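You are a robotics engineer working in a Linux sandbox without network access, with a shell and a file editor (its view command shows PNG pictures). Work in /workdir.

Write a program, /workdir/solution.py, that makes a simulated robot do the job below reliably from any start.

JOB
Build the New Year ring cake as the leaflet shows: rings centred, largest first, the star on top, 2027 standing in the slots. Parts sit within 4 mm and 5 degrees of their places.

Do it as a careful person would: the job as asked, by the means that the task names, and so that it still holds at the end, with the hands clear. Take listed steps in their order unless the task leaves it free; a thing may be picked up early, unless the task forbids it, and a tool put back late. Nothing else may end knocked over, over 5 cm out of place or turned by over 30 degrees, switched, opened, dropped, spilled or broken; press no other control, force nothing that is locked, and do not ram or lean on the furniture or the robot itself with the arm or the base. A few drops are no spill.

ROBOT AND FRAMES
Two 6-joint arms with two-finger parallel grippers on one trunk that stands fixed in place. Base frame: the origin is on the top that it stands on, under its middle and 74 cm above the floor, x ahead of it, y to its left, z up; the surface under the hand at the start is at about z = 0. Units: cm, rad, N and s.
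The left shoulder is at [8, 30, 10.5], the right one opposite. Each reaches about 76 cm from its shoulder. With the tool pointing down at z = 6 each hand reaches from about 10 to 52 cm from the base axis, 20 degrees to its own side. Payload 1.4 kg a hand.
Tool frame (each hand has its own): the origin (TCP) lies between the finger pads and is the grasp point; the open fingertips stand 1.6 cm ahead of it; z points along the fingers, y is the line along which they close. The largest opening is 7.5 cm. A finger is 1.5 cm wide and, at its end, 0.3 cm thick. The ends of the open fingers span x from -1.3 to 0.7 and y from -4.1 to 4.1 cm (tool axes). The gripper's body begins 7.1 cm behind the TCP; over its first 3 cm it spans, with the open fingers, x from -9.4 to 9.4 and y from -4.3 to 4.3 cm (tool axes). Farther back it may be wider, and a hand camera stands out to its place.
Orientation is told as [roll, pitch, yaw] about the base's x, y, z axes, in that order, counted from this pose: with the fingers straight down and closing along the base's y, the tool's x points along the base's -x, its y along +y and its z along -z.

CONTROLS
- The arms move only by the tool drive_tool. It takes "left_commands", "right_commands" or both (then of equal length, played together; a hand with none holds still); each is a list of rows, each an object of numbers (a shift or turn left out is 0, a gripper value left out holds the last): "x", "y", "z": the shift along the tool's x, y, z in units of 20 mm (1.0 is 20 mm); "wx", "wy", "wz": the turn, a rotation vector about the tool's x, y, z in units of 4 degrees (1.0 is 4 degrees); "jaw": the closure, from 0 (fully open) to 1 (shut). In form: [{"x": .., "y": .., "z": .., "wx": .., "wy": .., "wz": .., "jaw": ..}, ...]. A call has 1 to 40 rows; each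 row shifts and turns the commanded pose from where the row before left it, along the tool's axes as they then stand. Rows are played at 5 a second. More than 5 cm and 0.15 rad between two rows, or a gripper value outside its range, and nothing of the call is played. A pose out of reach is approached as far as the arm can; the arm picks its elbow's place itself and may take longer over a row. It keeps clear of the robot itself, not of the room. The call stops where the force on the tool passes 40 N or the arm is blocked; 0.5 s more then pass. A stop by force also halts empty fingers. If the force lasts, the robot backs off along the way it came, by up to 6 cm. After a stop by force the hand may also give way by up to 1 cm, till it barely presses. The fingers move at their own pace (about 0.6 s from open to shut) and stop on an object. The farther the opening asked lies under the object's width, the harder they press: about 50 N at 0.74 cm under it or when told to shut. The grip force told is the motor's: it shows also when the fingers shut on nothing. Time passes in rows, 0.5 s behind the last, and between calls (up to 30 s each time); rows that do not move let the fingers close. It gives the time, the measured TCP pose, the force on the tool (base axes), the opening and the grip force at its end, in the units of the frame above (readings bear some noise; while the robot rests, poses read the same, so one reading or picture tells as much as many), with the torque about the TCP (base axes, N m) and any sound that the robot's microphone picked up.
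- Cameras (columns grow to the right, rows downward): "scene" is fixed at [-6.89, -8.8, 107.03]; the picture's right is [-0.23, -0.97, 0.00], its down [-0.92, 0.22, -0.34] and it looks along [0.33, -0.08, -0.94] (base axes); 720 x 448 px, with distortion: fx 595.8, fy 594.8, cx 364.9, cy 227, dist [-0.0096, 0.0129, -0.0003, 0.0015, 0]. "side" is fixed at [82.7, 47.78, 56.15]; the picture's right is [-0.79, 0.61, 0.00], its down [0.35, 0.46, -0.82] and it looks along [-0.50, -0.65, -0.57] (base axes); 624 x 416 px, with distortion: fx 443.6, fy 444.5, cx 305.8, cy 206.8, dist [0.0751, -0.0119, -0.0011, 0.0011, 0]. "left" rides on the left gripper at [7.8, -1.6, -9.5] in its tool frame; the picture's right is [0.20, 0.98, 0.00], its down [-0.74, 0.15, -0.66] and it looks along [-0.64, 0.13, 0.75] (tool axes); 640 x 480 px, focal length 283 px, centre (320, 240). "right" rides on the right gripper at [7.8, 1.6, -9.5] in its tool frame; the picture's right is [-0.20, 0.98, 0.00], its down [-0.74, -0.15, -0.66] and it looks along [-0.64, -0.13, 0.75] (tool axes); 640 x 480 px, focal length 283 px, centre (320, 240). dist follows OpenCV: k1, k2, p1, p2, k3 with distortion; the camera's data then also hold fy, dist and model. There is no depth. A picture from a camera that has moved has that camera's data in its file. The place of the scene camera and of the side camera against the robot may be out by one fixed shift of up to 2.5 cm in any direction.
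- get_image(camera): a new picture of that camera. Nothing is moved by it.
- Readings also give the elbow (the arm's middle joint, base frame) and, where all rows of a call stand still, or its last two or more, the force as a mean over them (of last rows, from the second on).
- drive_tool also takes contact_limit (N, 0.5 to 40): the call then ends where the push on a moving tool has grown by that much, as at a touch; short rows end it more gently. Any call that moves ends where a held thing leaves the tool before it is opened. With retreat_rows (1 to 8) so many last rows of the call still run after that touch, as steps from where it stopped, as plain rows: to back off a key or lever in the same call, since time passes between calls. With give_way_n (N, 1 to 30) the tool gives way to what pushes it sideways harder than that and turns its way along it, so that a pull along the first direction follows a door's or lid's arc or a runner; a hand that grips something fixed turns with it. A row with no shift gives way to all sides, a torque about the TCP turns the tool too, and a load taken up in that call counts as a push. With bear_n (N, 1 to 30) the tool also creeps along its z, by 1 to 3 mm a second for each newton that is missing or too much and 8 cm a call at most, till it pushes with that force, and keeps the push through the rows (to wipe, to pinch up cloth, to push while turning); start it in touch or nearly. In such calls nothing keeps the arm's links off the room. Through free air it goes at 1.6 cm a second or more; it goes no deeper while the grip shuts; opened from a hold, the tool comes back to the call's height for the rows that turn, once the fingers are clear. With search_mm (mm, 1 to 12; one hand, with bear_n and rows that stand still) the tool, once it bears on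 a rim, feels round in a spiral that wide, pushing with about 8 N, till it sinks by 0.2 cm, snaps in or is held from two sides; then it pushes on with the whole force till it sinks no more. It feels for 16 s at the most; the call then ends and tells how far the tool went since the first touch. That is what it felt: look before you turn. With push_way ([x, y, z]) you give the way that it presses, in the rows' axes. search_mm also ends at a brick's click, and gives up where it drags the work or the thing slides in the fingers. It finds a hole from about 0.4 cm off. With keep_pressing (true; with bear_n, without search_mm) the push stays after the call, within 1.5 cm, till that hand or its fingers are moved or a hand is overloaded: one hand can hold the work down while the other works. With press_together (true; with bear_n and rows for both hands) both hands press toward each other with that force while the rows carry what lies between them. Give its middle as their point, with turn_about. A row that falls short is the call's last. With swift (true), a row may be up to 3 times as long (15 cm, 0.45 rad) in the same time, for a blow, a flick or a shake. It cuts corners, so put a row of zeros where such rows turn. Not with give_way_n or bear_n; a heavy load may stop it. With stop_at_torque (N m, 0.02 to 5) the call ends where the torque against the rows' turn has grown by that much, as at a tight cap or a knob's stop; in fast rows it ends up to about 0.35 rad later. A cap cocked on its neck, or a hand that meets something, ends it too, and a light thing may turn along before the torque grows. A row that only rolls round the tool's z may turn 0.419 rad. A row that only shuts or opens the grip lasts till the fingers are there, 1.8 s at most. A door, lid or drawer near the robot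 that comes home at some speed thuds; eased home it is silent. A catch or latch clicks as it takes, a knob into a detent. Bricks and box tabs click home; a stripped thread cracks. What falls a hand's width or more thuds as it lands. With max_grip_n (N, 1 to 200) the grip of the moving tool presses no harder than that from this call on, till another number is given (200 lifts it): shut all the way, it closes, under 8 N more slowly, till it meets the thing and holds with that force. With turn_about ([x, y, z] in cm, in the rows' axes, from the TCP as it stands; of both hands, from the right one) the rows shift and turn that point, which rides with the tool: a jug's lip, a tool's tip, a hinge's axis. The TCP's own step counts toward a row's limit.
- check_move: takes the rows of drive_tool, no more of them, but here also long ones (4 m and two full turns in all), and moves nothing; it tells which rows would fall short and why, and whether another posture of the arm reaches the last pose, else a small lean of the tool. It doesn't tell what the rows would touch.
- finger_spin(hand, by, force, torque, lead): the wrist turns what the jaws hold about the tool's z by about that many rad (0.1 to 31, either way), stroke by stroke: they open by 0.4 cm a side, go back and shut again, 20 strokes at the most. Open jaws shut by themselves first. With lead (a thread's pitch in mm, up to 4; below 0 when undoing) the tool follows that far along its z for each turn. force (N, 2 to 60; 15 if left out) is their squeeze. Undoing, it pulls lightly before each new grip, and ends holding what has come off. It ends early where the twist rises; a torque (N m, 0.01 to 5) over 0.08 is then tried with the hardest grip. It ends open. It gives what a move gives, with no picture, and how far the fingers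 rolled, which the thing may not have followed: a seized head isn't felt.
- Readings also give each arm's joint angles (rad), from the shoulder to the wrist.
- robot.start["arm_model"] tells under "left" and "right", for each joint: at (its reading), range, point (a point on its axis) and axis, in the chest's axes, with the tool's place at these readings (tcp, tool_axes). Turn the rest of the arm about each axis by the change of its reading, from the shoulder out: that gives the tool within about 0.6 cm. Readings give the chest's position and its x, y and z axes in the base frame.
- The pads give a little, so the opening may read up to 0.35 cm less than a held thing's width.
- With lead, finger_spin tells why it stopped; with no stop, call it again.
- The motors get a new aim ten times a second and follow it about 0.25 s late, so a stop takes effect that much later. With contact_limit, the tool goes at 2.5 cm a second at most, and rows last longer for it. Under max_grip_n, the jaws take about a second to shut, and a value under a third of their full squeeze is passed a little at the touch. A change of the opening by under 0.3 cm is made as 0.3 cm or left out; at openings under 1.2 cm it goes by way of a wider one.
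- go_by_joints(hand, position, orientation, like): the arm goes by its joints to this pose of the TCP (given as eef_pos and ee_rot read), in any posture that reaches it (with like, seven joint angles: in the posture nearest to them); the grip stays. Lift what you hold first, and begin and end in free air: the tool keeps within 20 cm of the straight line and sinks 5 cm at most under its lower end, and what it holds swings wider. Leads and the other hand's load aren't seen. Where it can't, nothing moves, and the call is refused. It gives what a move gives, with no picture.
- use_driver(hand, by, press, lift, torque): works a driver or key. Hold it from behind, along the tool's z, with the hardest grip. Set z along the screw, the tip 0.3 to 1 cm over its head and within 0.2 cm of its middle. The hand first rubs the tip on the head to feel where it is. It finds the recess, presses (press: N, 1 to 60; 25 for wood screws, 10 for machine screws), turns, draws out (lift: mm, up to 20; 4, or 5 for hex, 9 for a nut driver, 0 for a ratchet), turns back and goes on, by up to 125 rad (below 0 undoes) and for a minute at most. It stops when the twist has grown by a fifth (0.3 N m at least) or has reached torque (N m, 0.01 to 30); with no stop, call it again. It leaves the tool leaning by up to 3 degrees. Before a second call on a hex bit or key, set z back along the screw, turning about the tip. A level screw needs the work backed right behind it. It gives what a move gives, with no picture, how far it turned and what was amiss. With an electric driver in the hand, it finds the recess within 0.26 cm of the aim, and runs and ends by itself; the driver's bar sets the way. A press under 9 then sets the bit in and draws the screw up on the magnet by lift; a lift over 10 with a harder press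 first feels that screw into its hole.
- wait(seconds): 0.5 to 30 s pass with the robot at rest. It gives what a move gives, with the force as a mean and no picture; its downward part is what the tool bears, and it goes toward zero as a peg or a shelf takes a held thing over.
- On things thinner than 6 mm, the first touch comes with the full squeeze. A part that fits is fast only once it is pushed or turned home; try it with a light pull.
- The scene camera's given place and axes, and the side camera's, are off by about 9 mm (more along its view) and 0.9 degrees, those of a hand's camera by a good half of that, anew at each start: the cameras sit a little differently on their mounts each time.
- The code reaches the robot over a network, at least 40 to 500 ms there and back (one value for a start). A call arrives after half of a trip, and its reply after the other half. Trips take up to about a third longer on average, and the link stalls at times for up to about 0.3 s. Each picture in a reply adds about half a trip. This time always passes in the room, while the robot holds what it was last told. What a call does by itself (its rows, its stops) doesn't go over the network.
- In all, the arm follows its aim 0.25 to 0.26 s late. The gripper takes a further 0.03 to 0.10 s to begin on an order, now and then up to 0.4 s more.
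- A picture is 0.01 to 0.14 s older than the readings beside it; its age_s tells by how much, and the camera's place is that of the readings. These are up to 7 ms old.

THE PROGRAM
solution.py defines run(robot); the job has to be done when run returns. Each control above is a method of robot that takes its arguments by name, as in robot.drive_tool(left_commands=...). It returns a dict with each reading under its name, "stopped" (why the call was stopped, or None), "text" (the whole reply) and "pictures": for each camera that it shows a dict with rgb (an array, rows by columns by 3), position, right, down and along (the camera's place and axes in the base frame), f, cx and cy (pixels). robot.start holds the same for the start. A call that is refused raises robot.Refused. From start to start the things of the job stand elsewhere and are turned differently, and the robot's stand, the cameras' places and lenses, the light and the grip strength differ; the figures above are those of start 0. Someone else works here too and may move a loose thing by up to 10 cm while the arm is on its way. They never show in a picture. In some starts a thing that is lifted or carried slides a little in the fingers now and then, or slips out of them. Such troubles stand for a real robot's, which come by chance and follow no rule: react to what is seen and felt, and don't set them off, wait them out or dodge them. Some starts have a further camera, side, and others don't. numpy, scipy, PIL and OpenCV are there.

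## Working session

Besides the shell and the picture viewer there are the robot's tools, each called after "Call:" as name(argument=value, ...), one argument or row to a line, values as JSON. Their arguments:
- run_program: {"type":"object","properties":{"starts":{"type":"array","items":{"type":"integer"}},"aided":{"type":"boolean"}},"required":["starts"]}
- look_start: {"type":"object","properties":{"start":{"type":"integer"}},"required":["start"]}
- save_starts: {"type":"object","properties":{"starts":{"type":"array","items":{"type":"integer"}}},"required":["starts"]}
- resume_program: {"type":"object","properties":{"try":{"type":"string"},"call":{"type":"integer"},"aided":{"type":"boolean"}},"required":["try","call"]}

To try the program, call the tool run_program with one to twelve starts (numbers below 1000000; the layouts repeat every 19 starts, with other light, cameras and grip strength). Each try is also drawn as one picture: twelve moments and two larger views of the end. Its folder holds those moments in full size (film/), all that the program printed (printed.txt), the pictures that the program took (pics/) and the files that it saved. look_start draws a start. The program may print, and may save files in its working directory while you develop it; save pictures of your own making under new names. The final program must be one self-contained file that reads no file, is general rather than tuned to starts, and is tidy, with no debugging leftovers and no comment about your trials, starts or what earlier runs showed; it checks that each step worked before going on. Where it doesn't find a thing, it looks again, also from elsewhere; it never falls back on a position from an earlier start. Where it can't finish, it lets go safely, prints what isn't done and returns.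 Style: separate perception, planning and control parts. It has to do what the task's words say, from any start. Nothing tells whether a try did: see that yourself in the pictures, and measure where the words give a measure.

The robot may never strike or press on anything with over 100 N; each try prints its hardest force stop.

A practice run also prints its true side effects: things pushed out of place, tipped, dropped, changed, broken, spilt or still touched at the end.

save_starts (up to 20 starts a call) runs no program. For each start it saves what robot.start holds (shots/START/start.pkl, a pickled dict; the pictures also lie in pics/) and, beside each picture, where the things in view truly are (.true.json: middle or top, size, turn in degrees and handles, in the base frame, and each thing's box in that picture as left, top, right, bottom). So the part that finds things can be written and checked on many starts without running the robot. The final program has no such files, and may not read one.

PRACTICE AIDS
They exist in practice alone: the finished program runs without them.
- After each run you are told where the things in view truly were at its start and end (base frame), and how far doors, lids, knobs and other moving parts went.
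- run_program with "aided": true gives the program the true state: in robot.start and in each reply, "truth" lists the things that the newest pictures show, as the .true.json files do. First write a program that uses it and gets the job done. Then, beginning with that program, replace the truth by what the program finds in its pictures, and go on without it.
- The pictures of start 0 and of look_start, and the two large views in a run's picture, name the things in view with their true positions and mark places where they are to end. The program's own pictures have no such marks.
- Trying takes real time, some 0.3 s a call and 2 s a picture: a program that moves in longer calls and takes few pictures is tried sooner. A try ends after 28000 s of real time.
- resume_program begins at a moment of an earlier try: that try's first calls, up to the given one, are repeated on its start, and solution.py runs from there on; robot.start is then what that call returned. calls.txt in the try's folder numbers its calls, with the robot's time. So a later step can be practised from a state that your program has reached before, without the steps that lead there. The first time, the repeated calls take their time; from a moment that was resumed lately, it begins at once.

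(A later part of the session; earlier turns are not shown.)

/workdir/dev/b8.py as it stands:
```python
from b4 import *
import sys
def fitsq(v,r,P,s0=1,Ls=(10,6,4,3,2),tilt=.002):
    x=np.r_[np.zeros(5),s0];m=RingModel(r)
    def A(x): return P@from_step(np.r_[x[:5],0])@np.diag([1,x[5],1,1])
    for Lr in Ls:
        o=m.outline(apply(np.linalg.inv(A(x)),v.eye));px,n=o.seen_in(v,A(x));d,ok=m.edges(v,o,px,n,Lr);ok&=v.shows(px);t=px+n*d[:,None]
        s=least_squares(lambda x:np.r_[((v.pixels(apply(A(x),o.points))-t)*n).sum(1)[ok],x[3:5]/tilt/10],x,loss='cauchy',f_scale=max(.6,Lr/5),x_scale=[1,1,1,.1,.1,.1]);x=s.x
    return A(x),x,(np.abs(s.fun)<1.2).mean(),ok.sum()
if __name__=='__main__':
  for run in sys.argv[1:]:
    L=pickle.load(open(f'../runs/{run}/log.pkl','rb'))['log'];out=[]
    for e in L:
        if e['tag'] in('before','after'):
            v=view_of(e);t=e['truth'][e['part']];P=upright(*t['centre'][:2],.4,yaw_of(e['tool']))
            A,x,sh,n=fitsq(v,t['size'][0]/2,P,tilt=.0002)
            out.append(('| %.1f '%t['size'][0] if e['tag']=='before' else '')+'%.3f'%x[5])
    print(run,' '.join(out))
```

```bash
cd /workdir; for s in 5 8; do echo == $s; grep -v ^cal runs/010_start$s/trace.txt; done; cd dev; python3 b8.py 010_start5 010_start8
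```

```text
== 5
['time: 55.7', 'right_ft_force: [5.0, 6.9, -0.6]', 'right_mean force: [0.41, 0.52, -0.69]', 'right_torque: [-0.04, 0.1, 0.02]', 'right_gripper_width: 1.3', 'right_grip_force: 4.5', "right joints allow a turn about the tool's z of: [1.396, -2.793]"]
0 (1.05, 6) 1.8 1.30/4  1.22/3  1.22/3  1.22/2  1.22/2  1.22/2  1.22/2  1.22/2 
0 (1.05, 6) 2.4 1.22/2  1.22/2  1.22/2  1.22/2  1.22/2  1.22/2  1.22/2  1.22/2 
0 (1.05, 6) 2.3 1.22/2  1.22/2  1.22/3  1.22/2  1.22/2  1.22/2  1.22/2  1.22/2 
0 (1.05, 7) 2.4 1.19/4  1.16/4  1.16/3  1.16/3  1.16/3  1.16/4  1.16/3  1.16/4 
0 (1.05, 7) 2.4 1.05/56 0.81/60 0.81/60 0.81/59 0.81/60 0.81/60 0.81/60 0.81/60
0 (1.05, 7) 1.6 1.11/6  1.05/3  1.05/2  1.03/3  1.03/2  1.03/2  1.03/2  1.03/2 
0 (1.05, 8) 1.6 1.11/5  1.08/3  1.05/2  1.05/2  1.05/2  1.05/2  1.05/1  1.05/1 
0 (1.05, 8) 1.7 1.11/3  1.08/2  1.08/2  1.08/1  1.08/1  1.08/1  1.08/1  1.08/1 
0 (1.05, 8) 1.6 1.08/8  1.03/4  1.00/4  1.00/3  1.00/3  1.00/4  1.00/3  1.00/3 
2 (0, 6) 2.5 1.27/3  1.27/2  1.27/3  1.27/2  1.27/3  1.27/2  1.27/3  1.27/2 
2 (0, 6) 1.6 1.35/6  1.32/16 1.24/3  1.24/3  1.24/4  1.24/4  1.24/3  1.24/3 
2 (0, 6) 1.6 1.40/4  1.35/4  1.35/2  1.32/2  1.24/2  1.27/3  1.27/3  1.27/3 
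2 (0.8, 6) 1.6 1.38/7  1.32/4  1.27/3  1.27/3  1.27/3  1.27/3  1.27/3  1.27/3 
2 (0.8, 6) 2.1 1.30/3  1.27/3  1.27/2  1.27/2  1.27/3  1.27/3  1.27/3  1.27/3 
2 (0.8, 6) 2.3 1.30/3  1.27/3  1.27/3  1.27/2  1.27/3  1.27/2  1.27/3  1.27/2 
2 (0.8, 7) 2.3 1.30/4  1.27/3  1.27/3  1.27/3  1.27/2  1.27/2  1.27/2  1.27/2 
2 (0.8, 7) 2.1 1.24/5  1.24/4  1.24/4  1.24/4  1.24/4  1.24/4  1.24/3  1.24/4 
2 (0.8, 7) 2.1 1.30/3  1.27/3  1.27/2  1.27/2  1.27/2  1.27/2  1.27/2  1.27/2 
1 (1.1, 8) 1.6 1.30/7  1.11/5  1.08/0  1.08/1  1.08/1  1.08/0  1.08/0  1.08/0 
1 (1.1, 8) 2.2 1.27/0  1.13/0  1.13/0  1.13/0  1.13/0  1.13/0  1.16/0  1.16/0 
1 (1.1, 8) 1.9 1.08/2  1.08/2  1.05/1  1.05/1  1.05/1  1.05/1  1.05/1  1.05/1 
1 (1.1, 10) 2.1 1.27/0  1.27/0  1.27/0  1.27/0  1.11/0  1.11/0  1.11/0  1.11/0 
1 (1.1, 10) 1.4 1.11/0  1.11/0  1.11/0  1.11/0  1.11/0  1.11/0  1.11/0  1.11/0 
1 (1.1, 10) 2.2 1.08/4  1.05/2  1.05/1  1.05/1  1.05/2  1.05/1  1.05/2  1.05/1 
1 (1.05, 10) 1.6 1.13/0  1.13/0  1.13/0  1.13/0  1.13/0  1.13/0  1.13/0  1.13/0 
1 (1.05, 10) 1.4 1.13/0  1.13/0  1.13/0  1.13/0  1.13/0  1.13/0  1.13/0  1.13/0 
1 (1.05, 10) 1.6 1.08/4  1.08/2  1.05/1  1.05/2  1.05/1  1.05/1  1.05/1  1.05/1 
== 8
['time: 59.1', 'right_ft_force: [0.5, 3.8, 7.0]', 'right_mean force: [0.33, 3.47, 7.1]', 'right_torque: [-0.21, 0.06, -0.04]', 'right_gripper_width: 1.43', 'right_grip_force: 2.5', "right joints allow a turn about the tool's z of: [2.269, -1.745]"]
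0 (1.05, 6) 2.5 1.43/2  1.43/3  1.43/3  1.43/3  1.43/3  1.43/2  1.43/2  1.43/3 
0 (1.05, 6) 1.6 1.43/6  1.40/4  1.34/3  1.34/3  1.34/3  1.34/3  1.34/3  1.34/3 
0 (1.05, 6) 1.6 1.46/6  1.37/17 1.37/3  1.37/2  1.37/3  1.37/2  1.37/3  1.37/3 
0 (1.05, 7) 1.6 1.43/7  1.34/4  1.29/6  1.29/5  1.29/5  1.29/6  1.29/5  1.29/5 
0 (1.05, 7) 2.2 1.37/4  1.37/3  1.37/3  1.37/3  1.34/2  1.34/3  1.34/4  1.34/4 
0 (1.05, 7) 1.6 1.43/6  1.34/3  1.34/4  1.34/4  1.34/4  1.34/4  1.34/4  1.34/3 
0 (1.05, 8) 1.6 1.46/6  1.34/7  1.29/6  1.29/5  1.29/5  1.29/5  1.29/5  1.29/5 
0 (1.05, 8) 2.1 1.34/6  1.34/5  1.32/4  1.32/4  1.32/4  1.32/4  1.26/8  1.26/7 
0 (1.05, 8) 1.6 1.46/5  1.34/6  1.34/4  1.32/4  1.32/4  1.32/4  1.32/4  1.32/4 
2 (0, 6) 2.0 1.29/6  1.23/4  1.12/2  1.15/4  1.15/4  1.15/6  1.15/5  1.15/5 
2 (0, 6) 1.5 1.34/4  1.23/4  1.23/4  1.20/3  1.20/3  1.20/3  1.20/3  1.20/3 
2 (0, 6) 2.5 1.23/3  1.23/2  1.23/2  1.23/2  1.23/2  1.23/3  1.23/2  1.23/2 
2 (0.8, 6) 2.3 1.23/5  1.20/4  1.18/3  1.18/3  1.18/3  1.18/3  1.18/4  1.18/3 
2 (0.8, 6) 2.3 1.20/5  1.18/4  1.18/4  1.18/3  1.18/4  1.18/4  1.18/3  1.18/3 
2 (0.8, 6) 2.1 1.26/2  1.26/2  1.23/2  1.23/2  1.23/3  1.20/4  1.20/2  1.20/3 
2 (0.8, 7) 2.4 1.23/4  1.20/3  1.20/3  1.18/4  1.18/4  1.18/3  1.18/4  1.18/4 
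2 (0.8, 7) 2.3 1.23/4  1.20/4  1.20/3  1.20/2  1.18/4  1.18/4  1.18/4  1.18/4 
2 (0.8, 7) 2.3 1.23/4  1.20/3  1.20/3  1.20/3  1.18/4  1.18/4  1.18/4  1.18/4 
1 (1.1, 8) 2.0 1.34/8  1.29/5  1.26/5  0.95/49 1.76/3  1.09/0  1.09/0  1.09/1 
1 (1.1, 8) 2.1 1.12/0  1.12/0  1.12/0  1.12/0  1.12/0  1.12/0  1.12/0  1.12/0 
1 (1.1, 8) 1.6 1.09/2  1.06/1  1.06/1  1.04/2  1.04/1  1.04/1  1.04/1  1.04/1 
1 (1.1, 10) 2.1 1.34/0  1.34/0  1.65/0  1.62/0  1.34/0  1.29/0  1.29/0  1.60/0 
1 (1.1, 10) 1.6 1.09/0  1.09/0  1.09/1  1.09/0  1.09/1  1.09/0  1.09/0  1.09/0 
1 (1.1, 10) 1.3 1.12/0  1.12/0  1.12/0  1.12/0  1.12/0  1.12/0  1.12/0  1.12/0 
1 (1.05, 10) 1.3 1.12/0  1.12/0  1.12/0  1.12/0  1.12/0  1.12/0  1.12/0  1.12/0 
1 (1.05, 10) 1.4 1.12/0  1.12/0  1.12/0  1.12/0  1.12/0  1.12/0  1.12/0  1.12/0 
1 (1.05, 10) 1.4 1.12/0  1.12/0  1.12/0  1.12/0  1.12/0  1.12/0  1.12/0  1.12/0 
010_start5 | 16.0 0.991 0.834 | 13.6 0.993 0.993 | 14.8 1.008 0.815
010_start8 | 16.0 0.990 0.990 | 13.6 0.990 1.020 | 14.8 1.016 0.743
```

```bash
cd /workdir && ls && wc -l src/* dev/*.py && cat dev/build.sh && cat src/10_geometry.py src/20_arm_model.py
```

```text
__pycache__
dev
pics
runs
shots
solution.py
src
start0
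v
   122 src/10_geometry.py
   152 src/20_arm_model.py
   100 src/30_parts.py
   173 src/40_view.py
    77 src/42_board.py
    38 src/44_ring.py
   161 src/60_plan.py
   130 src/70_arm.py
    30 dev/a1.py
    28 dev/a10.py
    39 dev/a2.py
    34 dev/a3.py
    64 dev/a4.py
    66 dev/a5.py
    20 dev/a6.py
    13 dev/a7.py
    34 dev/a8.py
    17 dev/a9.py
    41 dev/arm0.py
    24 dev/b1.py
    22 dev/b2.py
     6 dev/b3.py
    47 dev/b4.py
    52 dev/b5.py
    26 dev/b6.py
    16 dev/b7.py
    18 dev/b8.py
    48 dev/exp1.py
    30 dev/exp2.py
    39 dev/exp3.py
    27 dev/exp4.py
    39 dev/kin.py
   953 dev/lib.py
    13 dev/mont.py
    10 dev/show.py
    44 dev/t1.py
    31 dev/t2.py
    25 dev/t3.py
    18 dev/t4.py
    69 dev/t_common.py
    63 dev/vis0.py
  2959 total
#!/bin/bash
# build.sh [extra.py]
cd /workdir; cat src/[0-9]*.py > dev/lib.py; cat dev/lib.py $@ > solution.py; python3 -m py_compile solution.py
"""Builds the New Year ring cake: ten rings, largest first, the star, then 2027.

Lengths are in cm and angles in rad. A pose is a 4 x 4 matrix; most functions also take
stacks of poses. The file has five parts: geometry, models, perception, planning, control.
"""
import itertools
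from dataclasses import dataclass, field
from functools import cached_property

import cv2
import numpy as np
from scipy.optimize import least_squares
from scipy.spatial import ConvexHull
from scipy.spatial.transform import Rotation

# ======================================================================================
# Geometry
# ======================================================================================

UP = np.array([0.0, 0.0, 1.0])
FINGERS_DOWN = np.diag([-1.0, 1.0, -1.0, 1.0])


def shift(x=0.0, y=0.0, z=0.0):
    x, y, z = np.broadcast_arrays(x, y, z)
    pose = np.tile(np.eye(4), x.shape + (1, 1))
    pose[..., :3, 3] = np.stack([x, y, z], -1)
    return pose


def turn(axis, angle):
    """The pose turned about the x, y or z axis."""
    i, j = {"x": (1, 2), "y": (2, 0), "z": (0, 1)}[axis]
    pose = np.tile(np.eye(4), np.shape(angle) + (1, 1))
    pose[..., i, i] = pose[..., j, j] = np.cos(angle)
    pose[..., j, i] = np.sin(angle)
    pose[..., i, j] = -np.sin(angle)
    return pose


def upright(x, y, z=0.0, yaw=0.0):
    return shift(x, y, z) @ turn("z", yaw)


def from_step(step):
    """The pose for six numbers: a shift and a rotation vector."""
    step = np.array(step, float)
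    pose = shift(step[..., 0], step[..., 1], step[..., 2])
    turned = Rotation.from_rotvec(step[..., 3:].reshape(-1, 3)).as_matrix()
    pose[..., :3, :3] = turned.reshape(step.shape[:-1] + (3, 3))
    return pose


def to_step(pose):
    vector = Rotation.from_matrix(pose[..., :3, :3].reshape(-1, 3, 3)).as_rotvec()
    return np.concatenate([pose[..., :3, 3], vector.reshape(pose.shape[:-2] + (3,))], -1)


def inverse(pose):
    result = np.zeros_like(pose)
    result[..., :3, :3] = np.swapaxes(pose[..., :3, :3], -1, -2)
    result[..., :3, 3:] = -result[..., :3, :3] @ pose[..., :3, 3:]
    result[..., 3, 3] = 1.0
    return result


def apply(pose, points):
    """One point or a list of points, taken from the pose's frame to the outer one."""
    points = np.asarray(points, float)
    if points.ndim == 1:
        return pose[..., :3, :3] @ points + pose[..., :3, 3]
    return points @ np.swapaxes(pose[..., :3, :3], -1, -2) + pose[..., None, :3, 3]


def origin(pose):
    return pose[..., :3, 3]


def yaw_of(pose):
    return np.arctan2(pose[..., 1, 0], pose[..., 0, 0])


def tilt_of(pose):
    return np.arccos(np.clip(pose[..., 2, 2], -1.0, 1.0))


def levelled(pose, z):
    return upright(pose[0, 3], pose[1, 3], z, yaw_of(pose))


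def length(vectors):
    return np.linalg.norm(vectors, axis=-1)


def unit(vectors):
    return vectors / (length(vectors)[..., None] + 1e-12)


def wrap(angle):
    return (angle + np.pi) % (2 * np.pi) - np.pi


def circle(count):
    angle = np.linspace(0, 2 * np.pi, count, endpoint=False)
    return np.stack([np.cos(angle), np.sin(angle), 0 * angle], -1)


def grid(*axes):
    """All combinations of the given values, one array for each axis."""
    return [values.ravel() for values in np.meshgrid(*axes, indexing="ij")]


def span(half, step):
    count = int(np.ceil(half / step - 1e-9))
    return np.arange(-count, count + 1) * step


def between(start, goal, shares):
    """Poses on the straight way from start to goal."""
    return start @ from_step(np.outer(shares, to_step(inverse(start) @ goal)))


# ======================================================================================
# Models: the arm and its hand
# ======================================================================================

SHOULDER = (2.0, 10.5)
UPPER_ARM = 26.4
FOREARM = np.hypot(6.0, 24.5)
FOREARM_CRANK = np.arctan2(6.0, 24.5)
WRIST_LINK = 7.4
WRIST_TO_TOOL = turn("x", -np.pi / 2) @ shift(4.4, 0.0, 16.63)
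JOINT_LOW = np.array([-2.58, -1.536, 0.035, -1.536, 0.035, -2.059])
JOINT_HIGH = np.array([2.58, 2.059, 3.054, 1.536, 3.107, 2.059])
FULL_OPENING = 7.5

# Corners of one finger in the tool frame; y counts from its pad.
FINGER = {
    "tip": (0.45, 0.07, 1.74), "nail": (0.60, 0.30, 1.66), "knee": (0.68, 0.75, -1.18),
    "shoulder": (0.68, 2.66, -5.70), "heel": (-0.65, -0.03, 1.37), "back": (-5.02, 0.22, -3.65),
    "root": (0.68, 0.0, -5.70), "far root": (-8.6, 0.0, -5.70), "far shoulder": (-8.6, 2.0, -5.70),
}


def nominal_mount(side):
    """The pose of a hand's camera in its tool frame."""
    sign = 1.0 if side == "right" else -1.0
    mount = shift(7.8, 1.6 * sign, -9.45)
    mount[:3, :3] = Rotation.from_matrix([[-0.2028 * sign, -0.7382, -0.6433],
                                          [0.9792, -0.1530 * sign, -0.1332 * sign],
                                          [0.0, -0.6570, 0.7539]]).as_matrix()
    return mount


def link_frames(joints):
    """The frames of the six joints and of the tool, from the arm's foot."""
    q = np.moveaxis(np.asarray(joints, float), -1, 0)
    steps = [turn("z", q[0]),
             shift(SHOULDER[0], 0, SHOULDER[1]) @ turn("y", q[1]),
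             shift(z=UPPER_ARM) @ turn("y", q[2] - FOREARM_CRANK),
             shift(z=FOREARM) @ turn("y", q[3] + FOREARM_CRANK),
             shift(z=WRIST_LINK) @ turn("x", q[4]),
             turn("y", q[5]),
             WRIST_TO_TOOL]
    return list(itertools.accumulate(steps, np.matmul))


def forward(joints):
    return link_frames(joints)[-1]


def backward(tool):
    """The joint angles for a tool pose (elbow up); NaN where it is out of reach."""
    wrist = tool @ inverse(WRIST_TO_TOOL)
    x, y, z = np.moveaxis(origin(wrist), -1, 0)
    azimuth = np.arctan2(y, x)
    axes = turn("z", -azimuth) @ wrist
    pitch = np.arctan2(axes[..., 0, 1], axes[..., 2, 1]) % (2 * np.pi)
    swing = np.arccos(np.clip(axes[..., 1, 1], -1, 1))
    roll = np.arctan2(axes[..., 1, 0], -axes[..., 1, 2])
    out = np.hypot(x, y) - SHOULDER[0] - WRIST_LINK * np.sin(pitch)
    up = z - SHOULDER[1] - WRIST_LINK * np.cos(pitch)
    cosine = (out ** 2 + up ** 2 - UPPER_ARM ** 2 - FOREARM ** 2) / (2 * UPPER_ARM * FOREARM)
    bend = np.arccos(np.where(np.abs(cosine) < 1, cosine, np.nan))
    lift = np.arctan2(out, up) - np.arctan2(FOREARM * np.sin(bend),
                                            UPPER_ARM + FOREARM * np.cos(bend))
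    elbow = bend + FOREARM_CRANK
    return np.stack([azimuth, lift, elbow, pitch - lift - elbow, swing, roll], -1)


def joint_margin(joints):
    """How far (rad) a posture is from a joint's stop or from the stretched elbow."""
    low = JOINT_LOW + np.array([0, 0, FOREARM_CRANK + 0.25, 0, 0.3, 0])
    high = JOINT_HIGH - np.array([0, 0, 0.15, 0, 0.3, 0])
    margin = np.minimum(joints - low, high - joints).min(-1)
    return np.where(np.isnan(margin), -1.0, margin)


def gravity_torques(joints):
    """The torque (N m) that the arm's own weight puts on each joint."""
    frames = link_frames(joints)
    places = [origin(frame) for frame in frames]
    weights = [(1, 13.7, (places[1] + places[2]) / 2), (2, 9.8, (places[2] + places[3]) / 2),
               (3, 3.9, places[4]), (5, 7.8, apply(frames[6], (-3.0, 0.0, -11.0)))]
    torques = np.zeros(np.shape(joints))
    for joint, axis in enumerate((2, 1, 1, 1, 0, 1)):
        moment = sum(np.cross(centre - places[joint], -UP) * weight / 100
                     for link, weight, centre in weights if link >= joint)
        torques[..., joint] = (moment * frames[joint][..., :3, axis]).sum(-1)
    return torques


class Calibration:
    """Maps an arm's joint readings to where its tool and camera truly are.

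    The unknowns are the foot's place, joint offsets, sag and play under gravity, and the
    camera's mount. They are fitted to camera poses that were measured on the cake board.
    """

    SPREAD = np.r_[[2.0] * 2, [0.05] * 6, [0.004] * 6, [0.006] * 6, [0.03] * 3, [0.003] * 3]

    def __init__(self, foot, mount):
        self.foot = foot
        self.seen_mount = mount
        self.values = np.zeros(len(self.SPREAD))
        self.sightings = []

    def _parts(self, values=None):
        values = self.values if values is None else values
        return np.split(values, [2, 8, 14, 20])

    def _error(self, torques, values=None):
        _, offset, sag, play, _ = self._parts(values)
        return offset + sag * torques + play * np.tanh(torques / 0.05)

    def base(self, values=None):
        return self.foot @ shift(*self._parts(values)[0])

    def mount(self, values=None):
        return self.seen_mount @ from_step(self._parts(values)[4])

    def true_joints(self, readings):
        return readings + self._error(gravity_torques(readings))

    def readings(self, true_joints):
        readings = true_joints - self._parts()[1]
        return true_joints - self._error(gravity_torques(readings))

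    def tool(self, readings):
        return self.base() @ forward(self.true_joints(readings))

    def camera(self, readings):
        return self.tool(readings) @ self.mount()

    def learn(self, readings, camera, landmark, covariance):
        """Adds a measured camera pose; the covariance is that of the landmark's pose."""
        covariance = covariance + np.diag([0.03] * 3 + [0.001] * 3) ** 2
        weight = np.linalg.cholesky(np.linalg.inv(covariance)).T
        self.sightings.append((readings, gravity_torques(readings), camera, landmark, weight))
        self.fit()

    def fit(self):
        readings, torques, cameras, landmarks, weights = map(np.array, zip(*self.sightings))
        measured = inverse(landmarks) @ cameras

        def misfit(values):
            tools = self.base(values) @ forward(readings + self._error(torques, values))
            steps = to_step(measured @ inverse(tools @ self.mount(values)) @ landmarks)
            return np.r_[(weights @ steps[..., None]).ravel(), values / self.SPREAD]

        self.values = least_squares(misfit, self.values, x_scale=self.SPREAD, loss="soft_l1",
                                    f_scale=2.0, max_nfev=15).x
```

```bash
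cd /workdir && cat src/30_parts.py src/40_view.py
```

```text
# ======================================================================================
# Models: the cake
# ======================================================================================

BOARD_HALF = (12.5, 11.0)
BOARD_TOP = 1.0
DISC_RADIUS = 8.7
DISC_AHEAD = 2.5
SLOT_AHEAD = -10.25
SLOT_SIDEWAYS = (7.35, 2.45, -2.45, -7.35)
TRAY_TOP = 0.4
RACK_FLOOR = 0.8
RING_RADII = [8.0 - 0.6 * level for level in range(10)]
RING_WALL = 1.45
RING_HEIGHT = 1.4
PEG_LENGTH = 1.0
PINCH = (0.1, 0.0, 1.3)


def pinching(y, z, yaw, pitch):
    """Tool poses that put the pads' ends at (0, y, z), closing level, leaning by pitch."""
    return upright(0, y, z, yaw) @ turn("y", pitch) @ FINGERS_DOWN @ shift(*-np.array(PINCH))


class Part:
    """A part of the cake. Its frame lies under its middle, with z up and x from its front."""

    name = ""
    symmetries = np.eye(4)[None]

    def __init__(self):
        self.pose = None
        self.placed = False


class Ring(Part):
    symmetries = turn("z", np.linspace(-np.pi, np.pi, 24, endpoint=False))

    def __init__(self, level):
        super().__init__()
        self.level = level
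        self.radius = RING_RADII[level]
        self.name = f"the {2 * self.radius:.1f} cm ring"
        self.by_wall = 2 * self.radius < FULL_OPENING - 1.5
        self.by_wall = not self.by_wall
        self.width = RING_WALL if self.by_wall else 2 * self.radius
        self.opening = 3.0 if self.by_wall else FULL_OPENING
        self.spheres = np.c_[circle(12) * (self.radius - 0.8) + 0.7 * UP, np.full(12, 0.8)]

    def goal(self, board):
        return board @ shift(DISC_AHEAD, 0, BOARD_TOP + self.level * RING_HEIGHT)

    def grasps(self):
        wall = self.radius - RING_WALL / 2
        side, pitch = grid((-wall, wall) if self.by_wall else (0.0,), np.arange(-0.7, 0.15, 0.1))
        return pinching(side, 0.8, 0, pitch)

    def columns(self):
        x, y, z = origin(self.pose)
        return [(x, y, self.radius, z + RING_HEIGHT + self.radius * np.sin(tilt_of(self.pose)))]


class Star(Part):
    name = "the star"
    symmetries = turn("z", np.array([0.0, np.pi]))
    width = 3.4
    opening = 6.0
    spheres = np.array([(0, 0, 0.9, 0.9), (0, 0, 1.7, 1.5), (0, 0, 4.6, 2.3)])

    def goal(self, board):
        return board @ shift(DISC_AHEAD, 0, BOARD_TOP + len(RING_RADII) * RING_HEIGHT - PEG_LENGTH)

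    def grasps(self):
        return pinching(0, 1.4, *grid((0.0,), np.arange(-0.7, 0.15, 0.1)))

    def columns(self):
        return [(x, y, radius, z + radius) for (x, y, z), radius
                in zip(apply(self.pose, self.spheres[:, :3]), self.spheres[:, 3])]


class Figure(Part):
    width = 0.8
    opening = 3.0
    spheres = np.array([(0, y, z, 0.7) for y in (-1.1, 1.1) for z in (0.7, 3.0, 5.2)])

    def __init__(self, digit, slot):
        super().__init__()
        self.digit = digit
        self.slot = slot
        self.name = f"the figure {digit} for slot {slot + 1}"

    def goal(self, board):
        return board @ shift(SLOT_AHEAD, SLOT_SIDEWAYS[self.slot], BOARD_TOP)

    def grasps(self):
        return pinching(0, 4.6, *grid((-np.pi / 2, np.pi / 2), np.arange(-0.4, 0.35, 0.1)))

    columns = Star.columns


# ======================================================================================
# Perception: pictures and the fitting of outlines
# ======================================================================================


def blurred(image, sigma=0.7):
    return cv2.GaussianBlur(image.astype(np.float32), (0, 0), sigma)


class View:
    """A picture, its camera's pose in the world and the pixels that the hand hides."""

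    def __init__(self, picture, pose):
        self.rgb = picture["rgb"].astype(np.float32)
        self.pose = pose
        self.focal = np.array([picture["f"], picture.get("fy", picture["f"])])
        self.centre = np.array([picture["cx"], picture["cy"]]) - 0.5
        self.distortion = picture.get("dist", [0.0, 0.0])
        self.hidden = np.zeros(self.rgb.shape[:2], np.uint8)

    @property
    def eye(self):
        return origin(self.pose)

    @cached_property
    def warmth(self):
        """Red against blue, free of shading: high on cake and gold, low on slate and trays."""
        red, blue = self.rgb[..., 0], self.rgb[..., 2]
        return blurred((red - blue) / (red + blue + 20))

    @cached_property
    def glow(self):
        """Red less blue in linear light, in which a blurred edge keeps its place."""
        linear = (self.rgb / 255) ** 2.2
        return blurred(linear[..., 0] - linear[..., 2])

    @cached_property
    def brightness(self):
        return blurred(self.rgb.max(2) / 255, 0.6)

    def pixels(self, points):
        local = apply(inverse(self.pose), points)
        flat = local[..., :2] / np.maximum(local[..., 2:], 0.5)
        if self.distortion[0]:
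            square = np.minimum((flat ** 2).sum(-1, keepdims=True), 1.5)
            flat = flat * (1 + self.distortion[0] * square + self.distortion[1] * square ** 2)
        return flat * self.focal + self.centre

    def nearest(self, image, pixels):
        rows, columns = self.hidden.shape
        return image[np.clip(pixels[..., 1] + 0.5, 0, rows - 1).astype(int),
                     np.clip(pixels[..., 0] + 0.5, 0, columns - 1).astype(int)]

    def sample(self, image, pixels):
        return cv2.remap(image, pixels.astype(np.float32), None, cv2.INTER_LINEAR,
                         borderMode=cv2.BORDER_REPLICATE)

    def shows(self, pixels):
        inside = ((pixels > 3) & (pixels < np.array(self.hidden.shape[::-1]) - 4)).all(-1)
        return inside & (self.nearest(self.hidden, pixels) == 0)

    def hide(self, points, border=3):
        """Marks the pixels that a convex body with these corners covers."""
        hull = cv2.convexHull(np.clip(self.pixels(points), -3000, 3000).round().astype(np.int32))
        cv2.fillPoly(self.hidden, [hull], 1)
        cv2.polylines(self.hidden, [hull], True, 1, 2 * border + 1)

    def hide_hand(self, tool, opening):
        for sign, names in itertools.product((-1, 1), (
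                ("tip", "nail", "knee", "heel", "back"),
                ("knee", "shoulder", "back", "root", "far root", "far shoulder"))):
            corners = np.array([FINGER[name] for name in names])
            self.hide(apply(tool, (corners + (0, opening / 2, 0)) * (1, sign, 1)))
        self.hide(apply(tool, np.stack(grid((-8.8, 0.0), (-6.5, 6.5), (-12.0, -5.4)), -1)))


@dataclass
class Outline:
    """Points on a thing's edges, the edges' directions, and the way to the higher value."""

    points: np.ndarray
    along: np.ndarray
    inward: np.ndarray

    @staticmethod
    def line(start, end, inward, count, trim=0.1):
        start, end = np.array(start, float), np.array(end, float)
        shares = trim + (1 - 2 * trim) * (np.arange(count) + 0.5) / count
        return Outline(start + np.outer(shares, end - start),
                       np.tile(unit(end - start), (count, 1)), np.tile(inward, (count, 1)))

    @staticmethod
    def join(pieces):
        return Outline(*(np.vstack([getattr(piece, name) for piece in pieces])
                         for name in ("points", "along", "inward")))

    def __getitem__(self, chosen):
        return Outline(self.points[chosen], self.along[chosen], self.inward[chosen])

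    def seen_in(self, view, pose):
        """The pixels of the points, and unit normals there that point inward."""
        pixels = view.pixels(apply(pose, self.points))
        along = unit(view.pixels(apply(pose, self.points + 0.01 * self.along)) - pixels)
        inward = view.pixels(apply(pose, self.points + 0.01 * self.inward)) - pixels
        normals = along[:, ::-1] * (1, -1)
        return pixels, normals * np.sign((normals * inward).sum(1))[:, None]


@dataclass
class Fit:
    """A measured pose, and how many of the outline's visible points bear it out."""

    pose: np.ndarray
    covariance: np.ndarray = None
    count: int = 0
    share: float = 0.0


def find_steps(view, image, pixels, normals, reach):
    """The offset and size of the steepest rise of the image along each normal."""
    offsets = np.arange(-reach - 2, reach + 2.01, 0.5)
    profile = view.sample(image, pixels[:, None] + normals[:, None] * offsets[:, None])
    return find_peaks(profile[:, 4:] - profile[:, :-4], offsets[2:-2])


def find_peaks(values, offsets):
    best = values.argmax(1)
    inner = np.clip(best, 1, len(offsets) - 2)
    before, peak, after = (values[np.arange(len(best)), inner + k] for k in (-1, 0, 1))
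    fraction = 0.5 * (before - after) / np.minimum(before - 2 * peak + after, -1e-9)
    return offsets[inner] + 0.5 * np.clip(fraction, -1, 1), np.where(best == inner, peak, 0.0)


def fit_outline(view, model, pose, spread, reaches, prior=None):
    """Moves a model till its outline lies on the picture's edges.

    spread is the uncertainty of the prior pose in the model's own six directions; reaches
    are the distances (px) within which edges are sought, round by round.
    """
    prior = pose if prior is None else prior
    stiffness = np.diag(np.asarray(spread, float) ** -2)
    for reach in reaches:
        outline = model.outline(apply(inverse(pose), view.eye))
        outline = outline[view.shows(view.pixels(apply(pose, outline.points)))]
        if len(outline.points) < 8:
            return Fit(pose)
        pixels, normals = outline.seen_in(view, pose)
        offsets, found = model.edges(view, outline, pixels, normals, reach)
        targets = pixels + normals * offsets[:, None]
        scale = max(model.roughness, reach / 5)
        for _ in range(4):
            pixels = view.pixels(apply(pose, outline.points))
            moved = view.pixels(apply(pose, outline.points + 0.01 * np.eye(3)[:, None]))
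            slope = ((moved - pixels) * normals).sum(-1).T / 0.01
            slope = np.hstack([slope, np.cross(outline.points, slope)])
            error = ((targets - pixels) * normals).sum(1)
            weights = found / (1 + (error / scale) ** 2) / (2 * scale) ** 2
            information = slope.T @ (slope * weights[:, None])
            pull = slope.T @ (error * weights) + stiffness @ to_step(inverse(pose) @ prior)
            pose = pose @ from_step(np.linalg.solve(information + stiffness, pull))
    agreeing = found & (np.abs(error) < 2 * model.roughness)
    return Fit(pose, np.linalg.inv(information + stiffness), agreeing.sum(), agreeing.mean())


def contrast(view, image, outline, poses, depth):
    """For each pose, the mean rise of the image across the outline."""
    inner, outer = (view.pixels(apply(poses, outline.points + sign * depth * outline.inward))
                    for sign in (1, -1))
    shown = view.shows(inner) & view.shows(outer)
    rise = (view.nearest(image, inner) - view.nearest(image, outer)) * shown
    return rise.sum(-1) / np.maximum(shown.sum(-1), 0.5 * shown.shape[-1])
```

```bash
cd /workdir && cat src/42_board.py src/44_ring.py src/60_plan.py
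```

```text
# ======================================================================================
# Perception: the fingers and the board
# ======================================================================================


class FingerModel:
    """The silhouettes of both open fingers in the tool frame."""

    roughness = 0.4
    EDGES = (("tip", "nail", 2, (0, 0, 1)), ("nail", "knee", 8, (0, 1, 0)),
             ("knee", "shoulder", 16, (0, 1, 0)), ("tip", "heel", 5, (0, -1, 0)),
             ("heel", "back", 16, (0, -1, 0)))

    def __init__(self, opening):
        self.opening = opening

    def outline(self, eye):
        pieces = []
        for sign, (start, end, count, outward) in itertools.product((-1, 1), self.EDGES):
            ends = (np.array([FINGER[start], FINGER[end]]) + (0, self.opening / 2, 0))
            pieces.append(Outline.line(*ends * (1, sign, 1), np.multiply(outward, (1, sign, 1)),
                                       count))
        return Outline.join(pieces)

    def edges(self, view, outline, pixels, normals, reach):
        offsets, size = find_steps(view, view.brightness, pixels, normals, reach)
        return offsets, size > 0.05


def measure_mount(pictures, side, opening):
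    """The camera's pose in the tool frame, from the fingers as it sees them in every picture."""
    blend = dict(pictures[0], rgb=np.mean([picture["rgb"] for picture in pictures], 0))
    view = View(blend, nominal_mount(side))
    model = FingerModel(opening)
    shifts = shift(*grid(span(1.8, 0.15), span(1.8, 0.15), span(1.8, 0.3)))
    scores = contrast(view, np.minimum(view.brightness, 0.55), model.outline(None), shifts, 0.15)
    fit = fit_outline(view, model, shifts[scores.argmax()], [1.0] * 3 + [0.008] * 3,
                      (6, 4, 3, 2, 2), prior=np.eye(4))
    return inverse(fit.pose) @ view.pose, fit.share


class BoardModel:
    """The slate board with its gold disc; x points from the slots to the disc."""

    roughness = 0.35

    def outline(self, eye):
        radial = circle(120)
        pieces = [Outline(radial * DISC_RADIUS + (DISC_AHEAD, 0, BOARD_TOP + 0.08),
                          np.cross(UP, radial), -radial)]
        for outward in circle(4):
            middle = outward * (*BOARD_HALF, 0)
            half = np.cross(UP, outward) * (*BOARD_HALF, 0)
            if (eye - middle) @ outward < 0:
                middle = middle + BOARD_TOP * UP
            else:
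                middle = middle + (BOARD_TOP - 0.87) * UP
            pieces.append(Outline.line(middle - half, middle + half, outward, 40, 0.02))
        return Outline.join(pieces)

    def edges(self, view, outline, pixels, normals, reach):
        image, least = (view.glow, 0.025) if reach < 5 else (view.warmth, 0.05)
        offsets, size = find_steps(view, image, pixels, normals, reach)
        return offsets, size > least


def measure_board(view, guess, doubt):
    """The board's pose as this view has it, sought within doubt (cm) of the guess."""
    model = BoardModel()
    if doubt > 1.0:
        poses = guess @ upright(*grid(span(doubt, 0.8), span(doubt, 0.8), span(doubt / 3, 1.5),
                                      span(doubt / 50, 0.06)))
        outline = model.outline(apply(inverse(guess), view.eye))[::4]
        guess = poses[contrast(view, view.warmth, outline, poses, 0.7).argmax()]
    return fit_outline(view, model, guess, [3.0] * 3 + [0.1] * 3, (16, 12, 8, 4, 3, 2))


# ======================================================================================
# Perception: rings
# ======================================================================================


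def ring_profile(a=0.78, n=2.05, off=0.77, h=0.8):
    angle = np.linspace(0, 2 * np.pi, 96, endpoint=False)
    c, s = np.cos(angle), np.sin(angle)
    return np.stack([a * np.sign(c) * np.abs(c) ** (2 / n) - off, 0.7 + h * np.sign(s) * np.abs(s) ** (2 / n)], -1)


class RingModel:
    """The inner and outer silhouette of a ring."""

    roughness = 0.6

    def __init__(self, radius, profile=None):
        self.profile = (ring_profile() if profile is None else profile) + (radius, 0)
        self.radial = circle(int(30 + 9 * radius))

    def outline(self, eye):
        radius, height = self.profile.T
        bearing = np.arctan2(radius - (self.radial @ eye)[:, None], eye[2] - height)
        pieces = []
        for sign in (1, -1):
            touched = self.profile[(sign * bearing).argmax(1)]
            points = self.radial * touched[:, :1] + UP * touched[:, 1:]
            along = unit(np.roll(points, -1, 0) - np.roll(points, 1, 0))
            slope = sign * (sign * bearing).max(1)[:, None]
            inward = -sign * (self.radial * np.cos(slope) + UP * np.sin(slope))
            pieces.append(Outline(points, along, inward))
        return Outline.join(pieces)

    def edges(self, view, outline, pixels, normals, reach):
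        offsets, size = find_steps(view, view.warmth, pixels, normals, reach)
        return offsets, size > 0.04


# ======================================================================================
# Planning
# ======================================================================================

LIFT = 2.5
STAND_BACK = 5.0
CLUTTER_TOP = 2.0


def hand_spheres(side, opening):
    """Spheres (x, y, z, radius) in the tool frame that enclose the hand but for its tips."""
    half = opening / 2
    finger = [(0.0, half + 0.3, -1.0, 0.7), (-2.3, half, -1.2, 0.5), (-4.7, half, -3.8, 0.5),
              (0.0, half + 1.0, -3.5, 0.9), (0.0, half + 1.8, -5.8, 1.0)]
    fingers = [(x, sign * y, z, radius) for x, y, z, radius in finger for sign in (-1, 1)]
    body = [(x, y, -7.2, 1.7) for x in (-7.8, -4.4, -1.0) for y in (-3.3, 0.0, 3.3)]
    camera = [(*apply(nominal_mount(side), (0, 0, -1.2)), 3.0), (3.5, 0.0, -10.5, 2.8)]
    return np.array(fingers + body + camera + [(-4.4, 0, -12.0, 4.0), (-4.4, 0, -17.0, 4.5)])


@dataclass
class Surroundings:
    """What the hand keeps clear of: upright columns (x, y, radius, top) on a known patch."""

    columns: np.ndarray
    patch: np.ndarray

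    def clearance(self, centres, radii):
        x, y, radius, top = self.columns.T
        aside = np.hypot(centres[..., :1] - x, centres[..., 1:2] - y) - radius
        above = centres[..., 2:] - top
        apart = np.where((aside > 0) & (above > 0), np.hypot(aside, above), np.maximum(aside, above))
        return (np.minimum(apart.min(-1), centres[..., 2] - CLUTTER_TOP) - radii).min(-1)

    def overhang(self, centres, radii):
        """How far low parts of the hand stand out over ground where tall things may be."""
        beyond = (centres[..., :2] @ self.patch[:, :2].T + self.patch[:, 2]).max(-1)
        return (beyond + radii - 0.2 * centres[..., 2]).max(-1)


def room_for(arm, joints, around, opening, load=None):
    """The clearance of the arm in these postures, and its overhang."""
    frames = [arm.calibration.base() @ frame for frame in link_frames(np.nan_to_num(joints))]
    spheres = hand_spheres(arm.side, opening)
    if load is not None:
        spheres = np.vstack([spheres, load])
    forearm = np.stack([origin(frames[3]), (origin(frames[2]) + origin(frames[3])) / 2], -2)
    centres = np.concatenate([apply(frames[6], spheres[:, :3]), forearm], -2)
    radii = np.r_[spheres[:, 3], 5.0, 4.0]
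    return around.clearance(centres, radii), around.overhang(centres, radii)


def posture_cost(arm, tools, around, opening):
    """How awkward it is for the arm to hold these tool poses; infinite where it cannot."""
    joints = arm.solve(tools)
    margin = joint_margin(joints)
    cost = np.full(margin.shape, np.inf)
    usable = margin > 0.06
    joints, margin = joints[usable], margin[usable]
    clearance, overhang = room_for(arm, joints, around, opening)
    cost[usable] = (4 * np.maximum(0.25 - margin, 0) + 0.15 * joints[:, 5] ** 2
                    + 0.5 * (joints[:, 4] - np.pi / 2) ** 2
                    + np.maximum(2.0 - np.maximum(clearance, -1), 0) ** 2 / 2
                    + np.where(clearance < -0.5, np.inf, 0) + np.maximum(overhang - 1.0, 0) / 2)
    return cost


def lifted(tools, height=LIFT):
    return shift(z=height) @ tools


def standing_back(tools):
    return lifted(tools) @ shift(z=-STAND_BACK)


def handling_cost(arm, part, pose, grasps, around):
    """For each grasp, the best tool pose on the part at this pose, and its cost."""
    tools = pose @ part.symmetries @ grasps[:, None]
    cost = np.max([posture_cost(arm, stage, around, part.opening)
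                   for stage in (tools, lifted(tools), standing_back(tools))], 0)
    best = cost.argmin(1)
    return tools[np.arange(len(grasps)), best], cost.min(1)


@dataclass
class Transfer:
    """How an arm takes a part and sets it down: the tool's pose at both ends."""

    arm: "Arm"
    take: np.ndarray
    put: np.ndarray
    cost: float


def plan_transfer(arm, part, goal, around):
    grasps = part.grasps()
    takes, take_cost = handling_cost(arm, part, part.pose, grasps, around)
    puts, put_cost = handling_cost(arm, part, goal, grasps, around)
    cost = take_cost + put_cost + 3 * tilt_of(grasps @ FINGERS_DOWN) ** 2
    best = cost.argmin()
    return Transfer(arm, takes[best], puts[best], cost[best])


def raised(arm, joints, height):
    """A posture with the tool at this height, leaning out and drawn in only as needed."""
    tool = forward(joints)
    if tool[2, 3] >= height:
        return joints
    lean, inward = grid(np.arange(0, 0.9, 0.1), np.arange(-6.0, 22.0, 2.0))
    plane = upright(tool[0, 3], tool[1, 3], tool[2, 3], joints[0])
    postures = backward(plane @ shift(-inward, 0, height - tool[2, 3]) @ turn("y", -lean)
                        @ inverse(plane) @ tool)
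    cost = np.where(joint_margin(postures) > 0.06, 20 * lean + np.abs(inward), np.inf)
    return postures[cost.argmin()] if np.isfinite(cost.min()) else joints


def plan_route(arm, goal, around, opening, load=None):
    """The corners of the shortest joint-space route that keeps well clear of everything."""
    start = arm.joints
    routes = [[goal]]
    for height in range(8, 37, 4):
        first, second = raised(arm, start, height), raised(arm, goal, height)
        routes += [[first, goal], [second, goal], [first, second, goal]]

    def cost(route):
        joints = np.vstack([np.linspace(a, b, 20) for a, b in zip([start] + route, route)])
        way = np.r_[0, np.cumsum(length(np.diff(origin(forward(joints)), axis=0)))]
        clearance, overhang = room_for(arm, joints, around, opening, load)
        wanted = np.minimum(clearance[0] + 0.3 * way, clearance[-1] + 0.3 * (way[-1] - way))
        allowed = max(overhang[0], overhang[-1], 1.0)
        return (way[-1] + 60 * max((np.minimum(wanted, 3.5) - clearance).max(), 0)
                + 10 * max(overhang.max() - allowed, 0))

    return min(routes, key=cost)


def aiming(arm, target, distance, yaw, pitch, roll=0.0, pixel=(0.0, -100.0)):
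    """Tool poses whose camera has the target at this distance and offset from its centre."""
    tools = turn("z", yaw) @ turn("y", pitch) @ turn("x", roll) @ FINGERS_DOWN
    mount = arm.calibration.mount()
    ray = mount[:3, :3] @ unit(np.array([*pixel, 283.0]))
    offset = origin(mount) + np.multiply.outer(distance, ray)
    tools[..., :3, 3] = target - (tools[..., :3, :3] @ offset[..., None])[..., 0]
    return tools


def plan_calibration(arm, board, around, count=9):
    """Postures, as unlike as may be, that all have the board in view from a safe height."""
    tools = aiming(arm, origin(board), *grid((23.0, 28.0, 34.0, 40.0), span(2.4, 0.4),
                                             (-0.7, -0.45, -0.2, 0.05), (-0.3, 0.0, 0.3)))
    joints = arm.solve(tools)
    joints = joints[(joint_margin(joints) > 0.1) & (np.abs(joints[:, 5]) < 1.7)]
    clearance, overhang = room_for(arm, joints, around, FULL_OPENING)
    joints = joints[(clearance > 5.0) & (overhang < 0.0)]
    scaled = joints * (1.0, 1.5, 1.5, 1.5, 1.5, 0.7)
    chosen = [length(scaled - np.median(scaled, 0)).argmin()]
    while len(chosen) < count:
        chosen.append(length(scaled[:, None] - scaled[chosen]).min(1).argmax())
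    return sorted(joints[chosen], key=lambda posture: posture[5])
```

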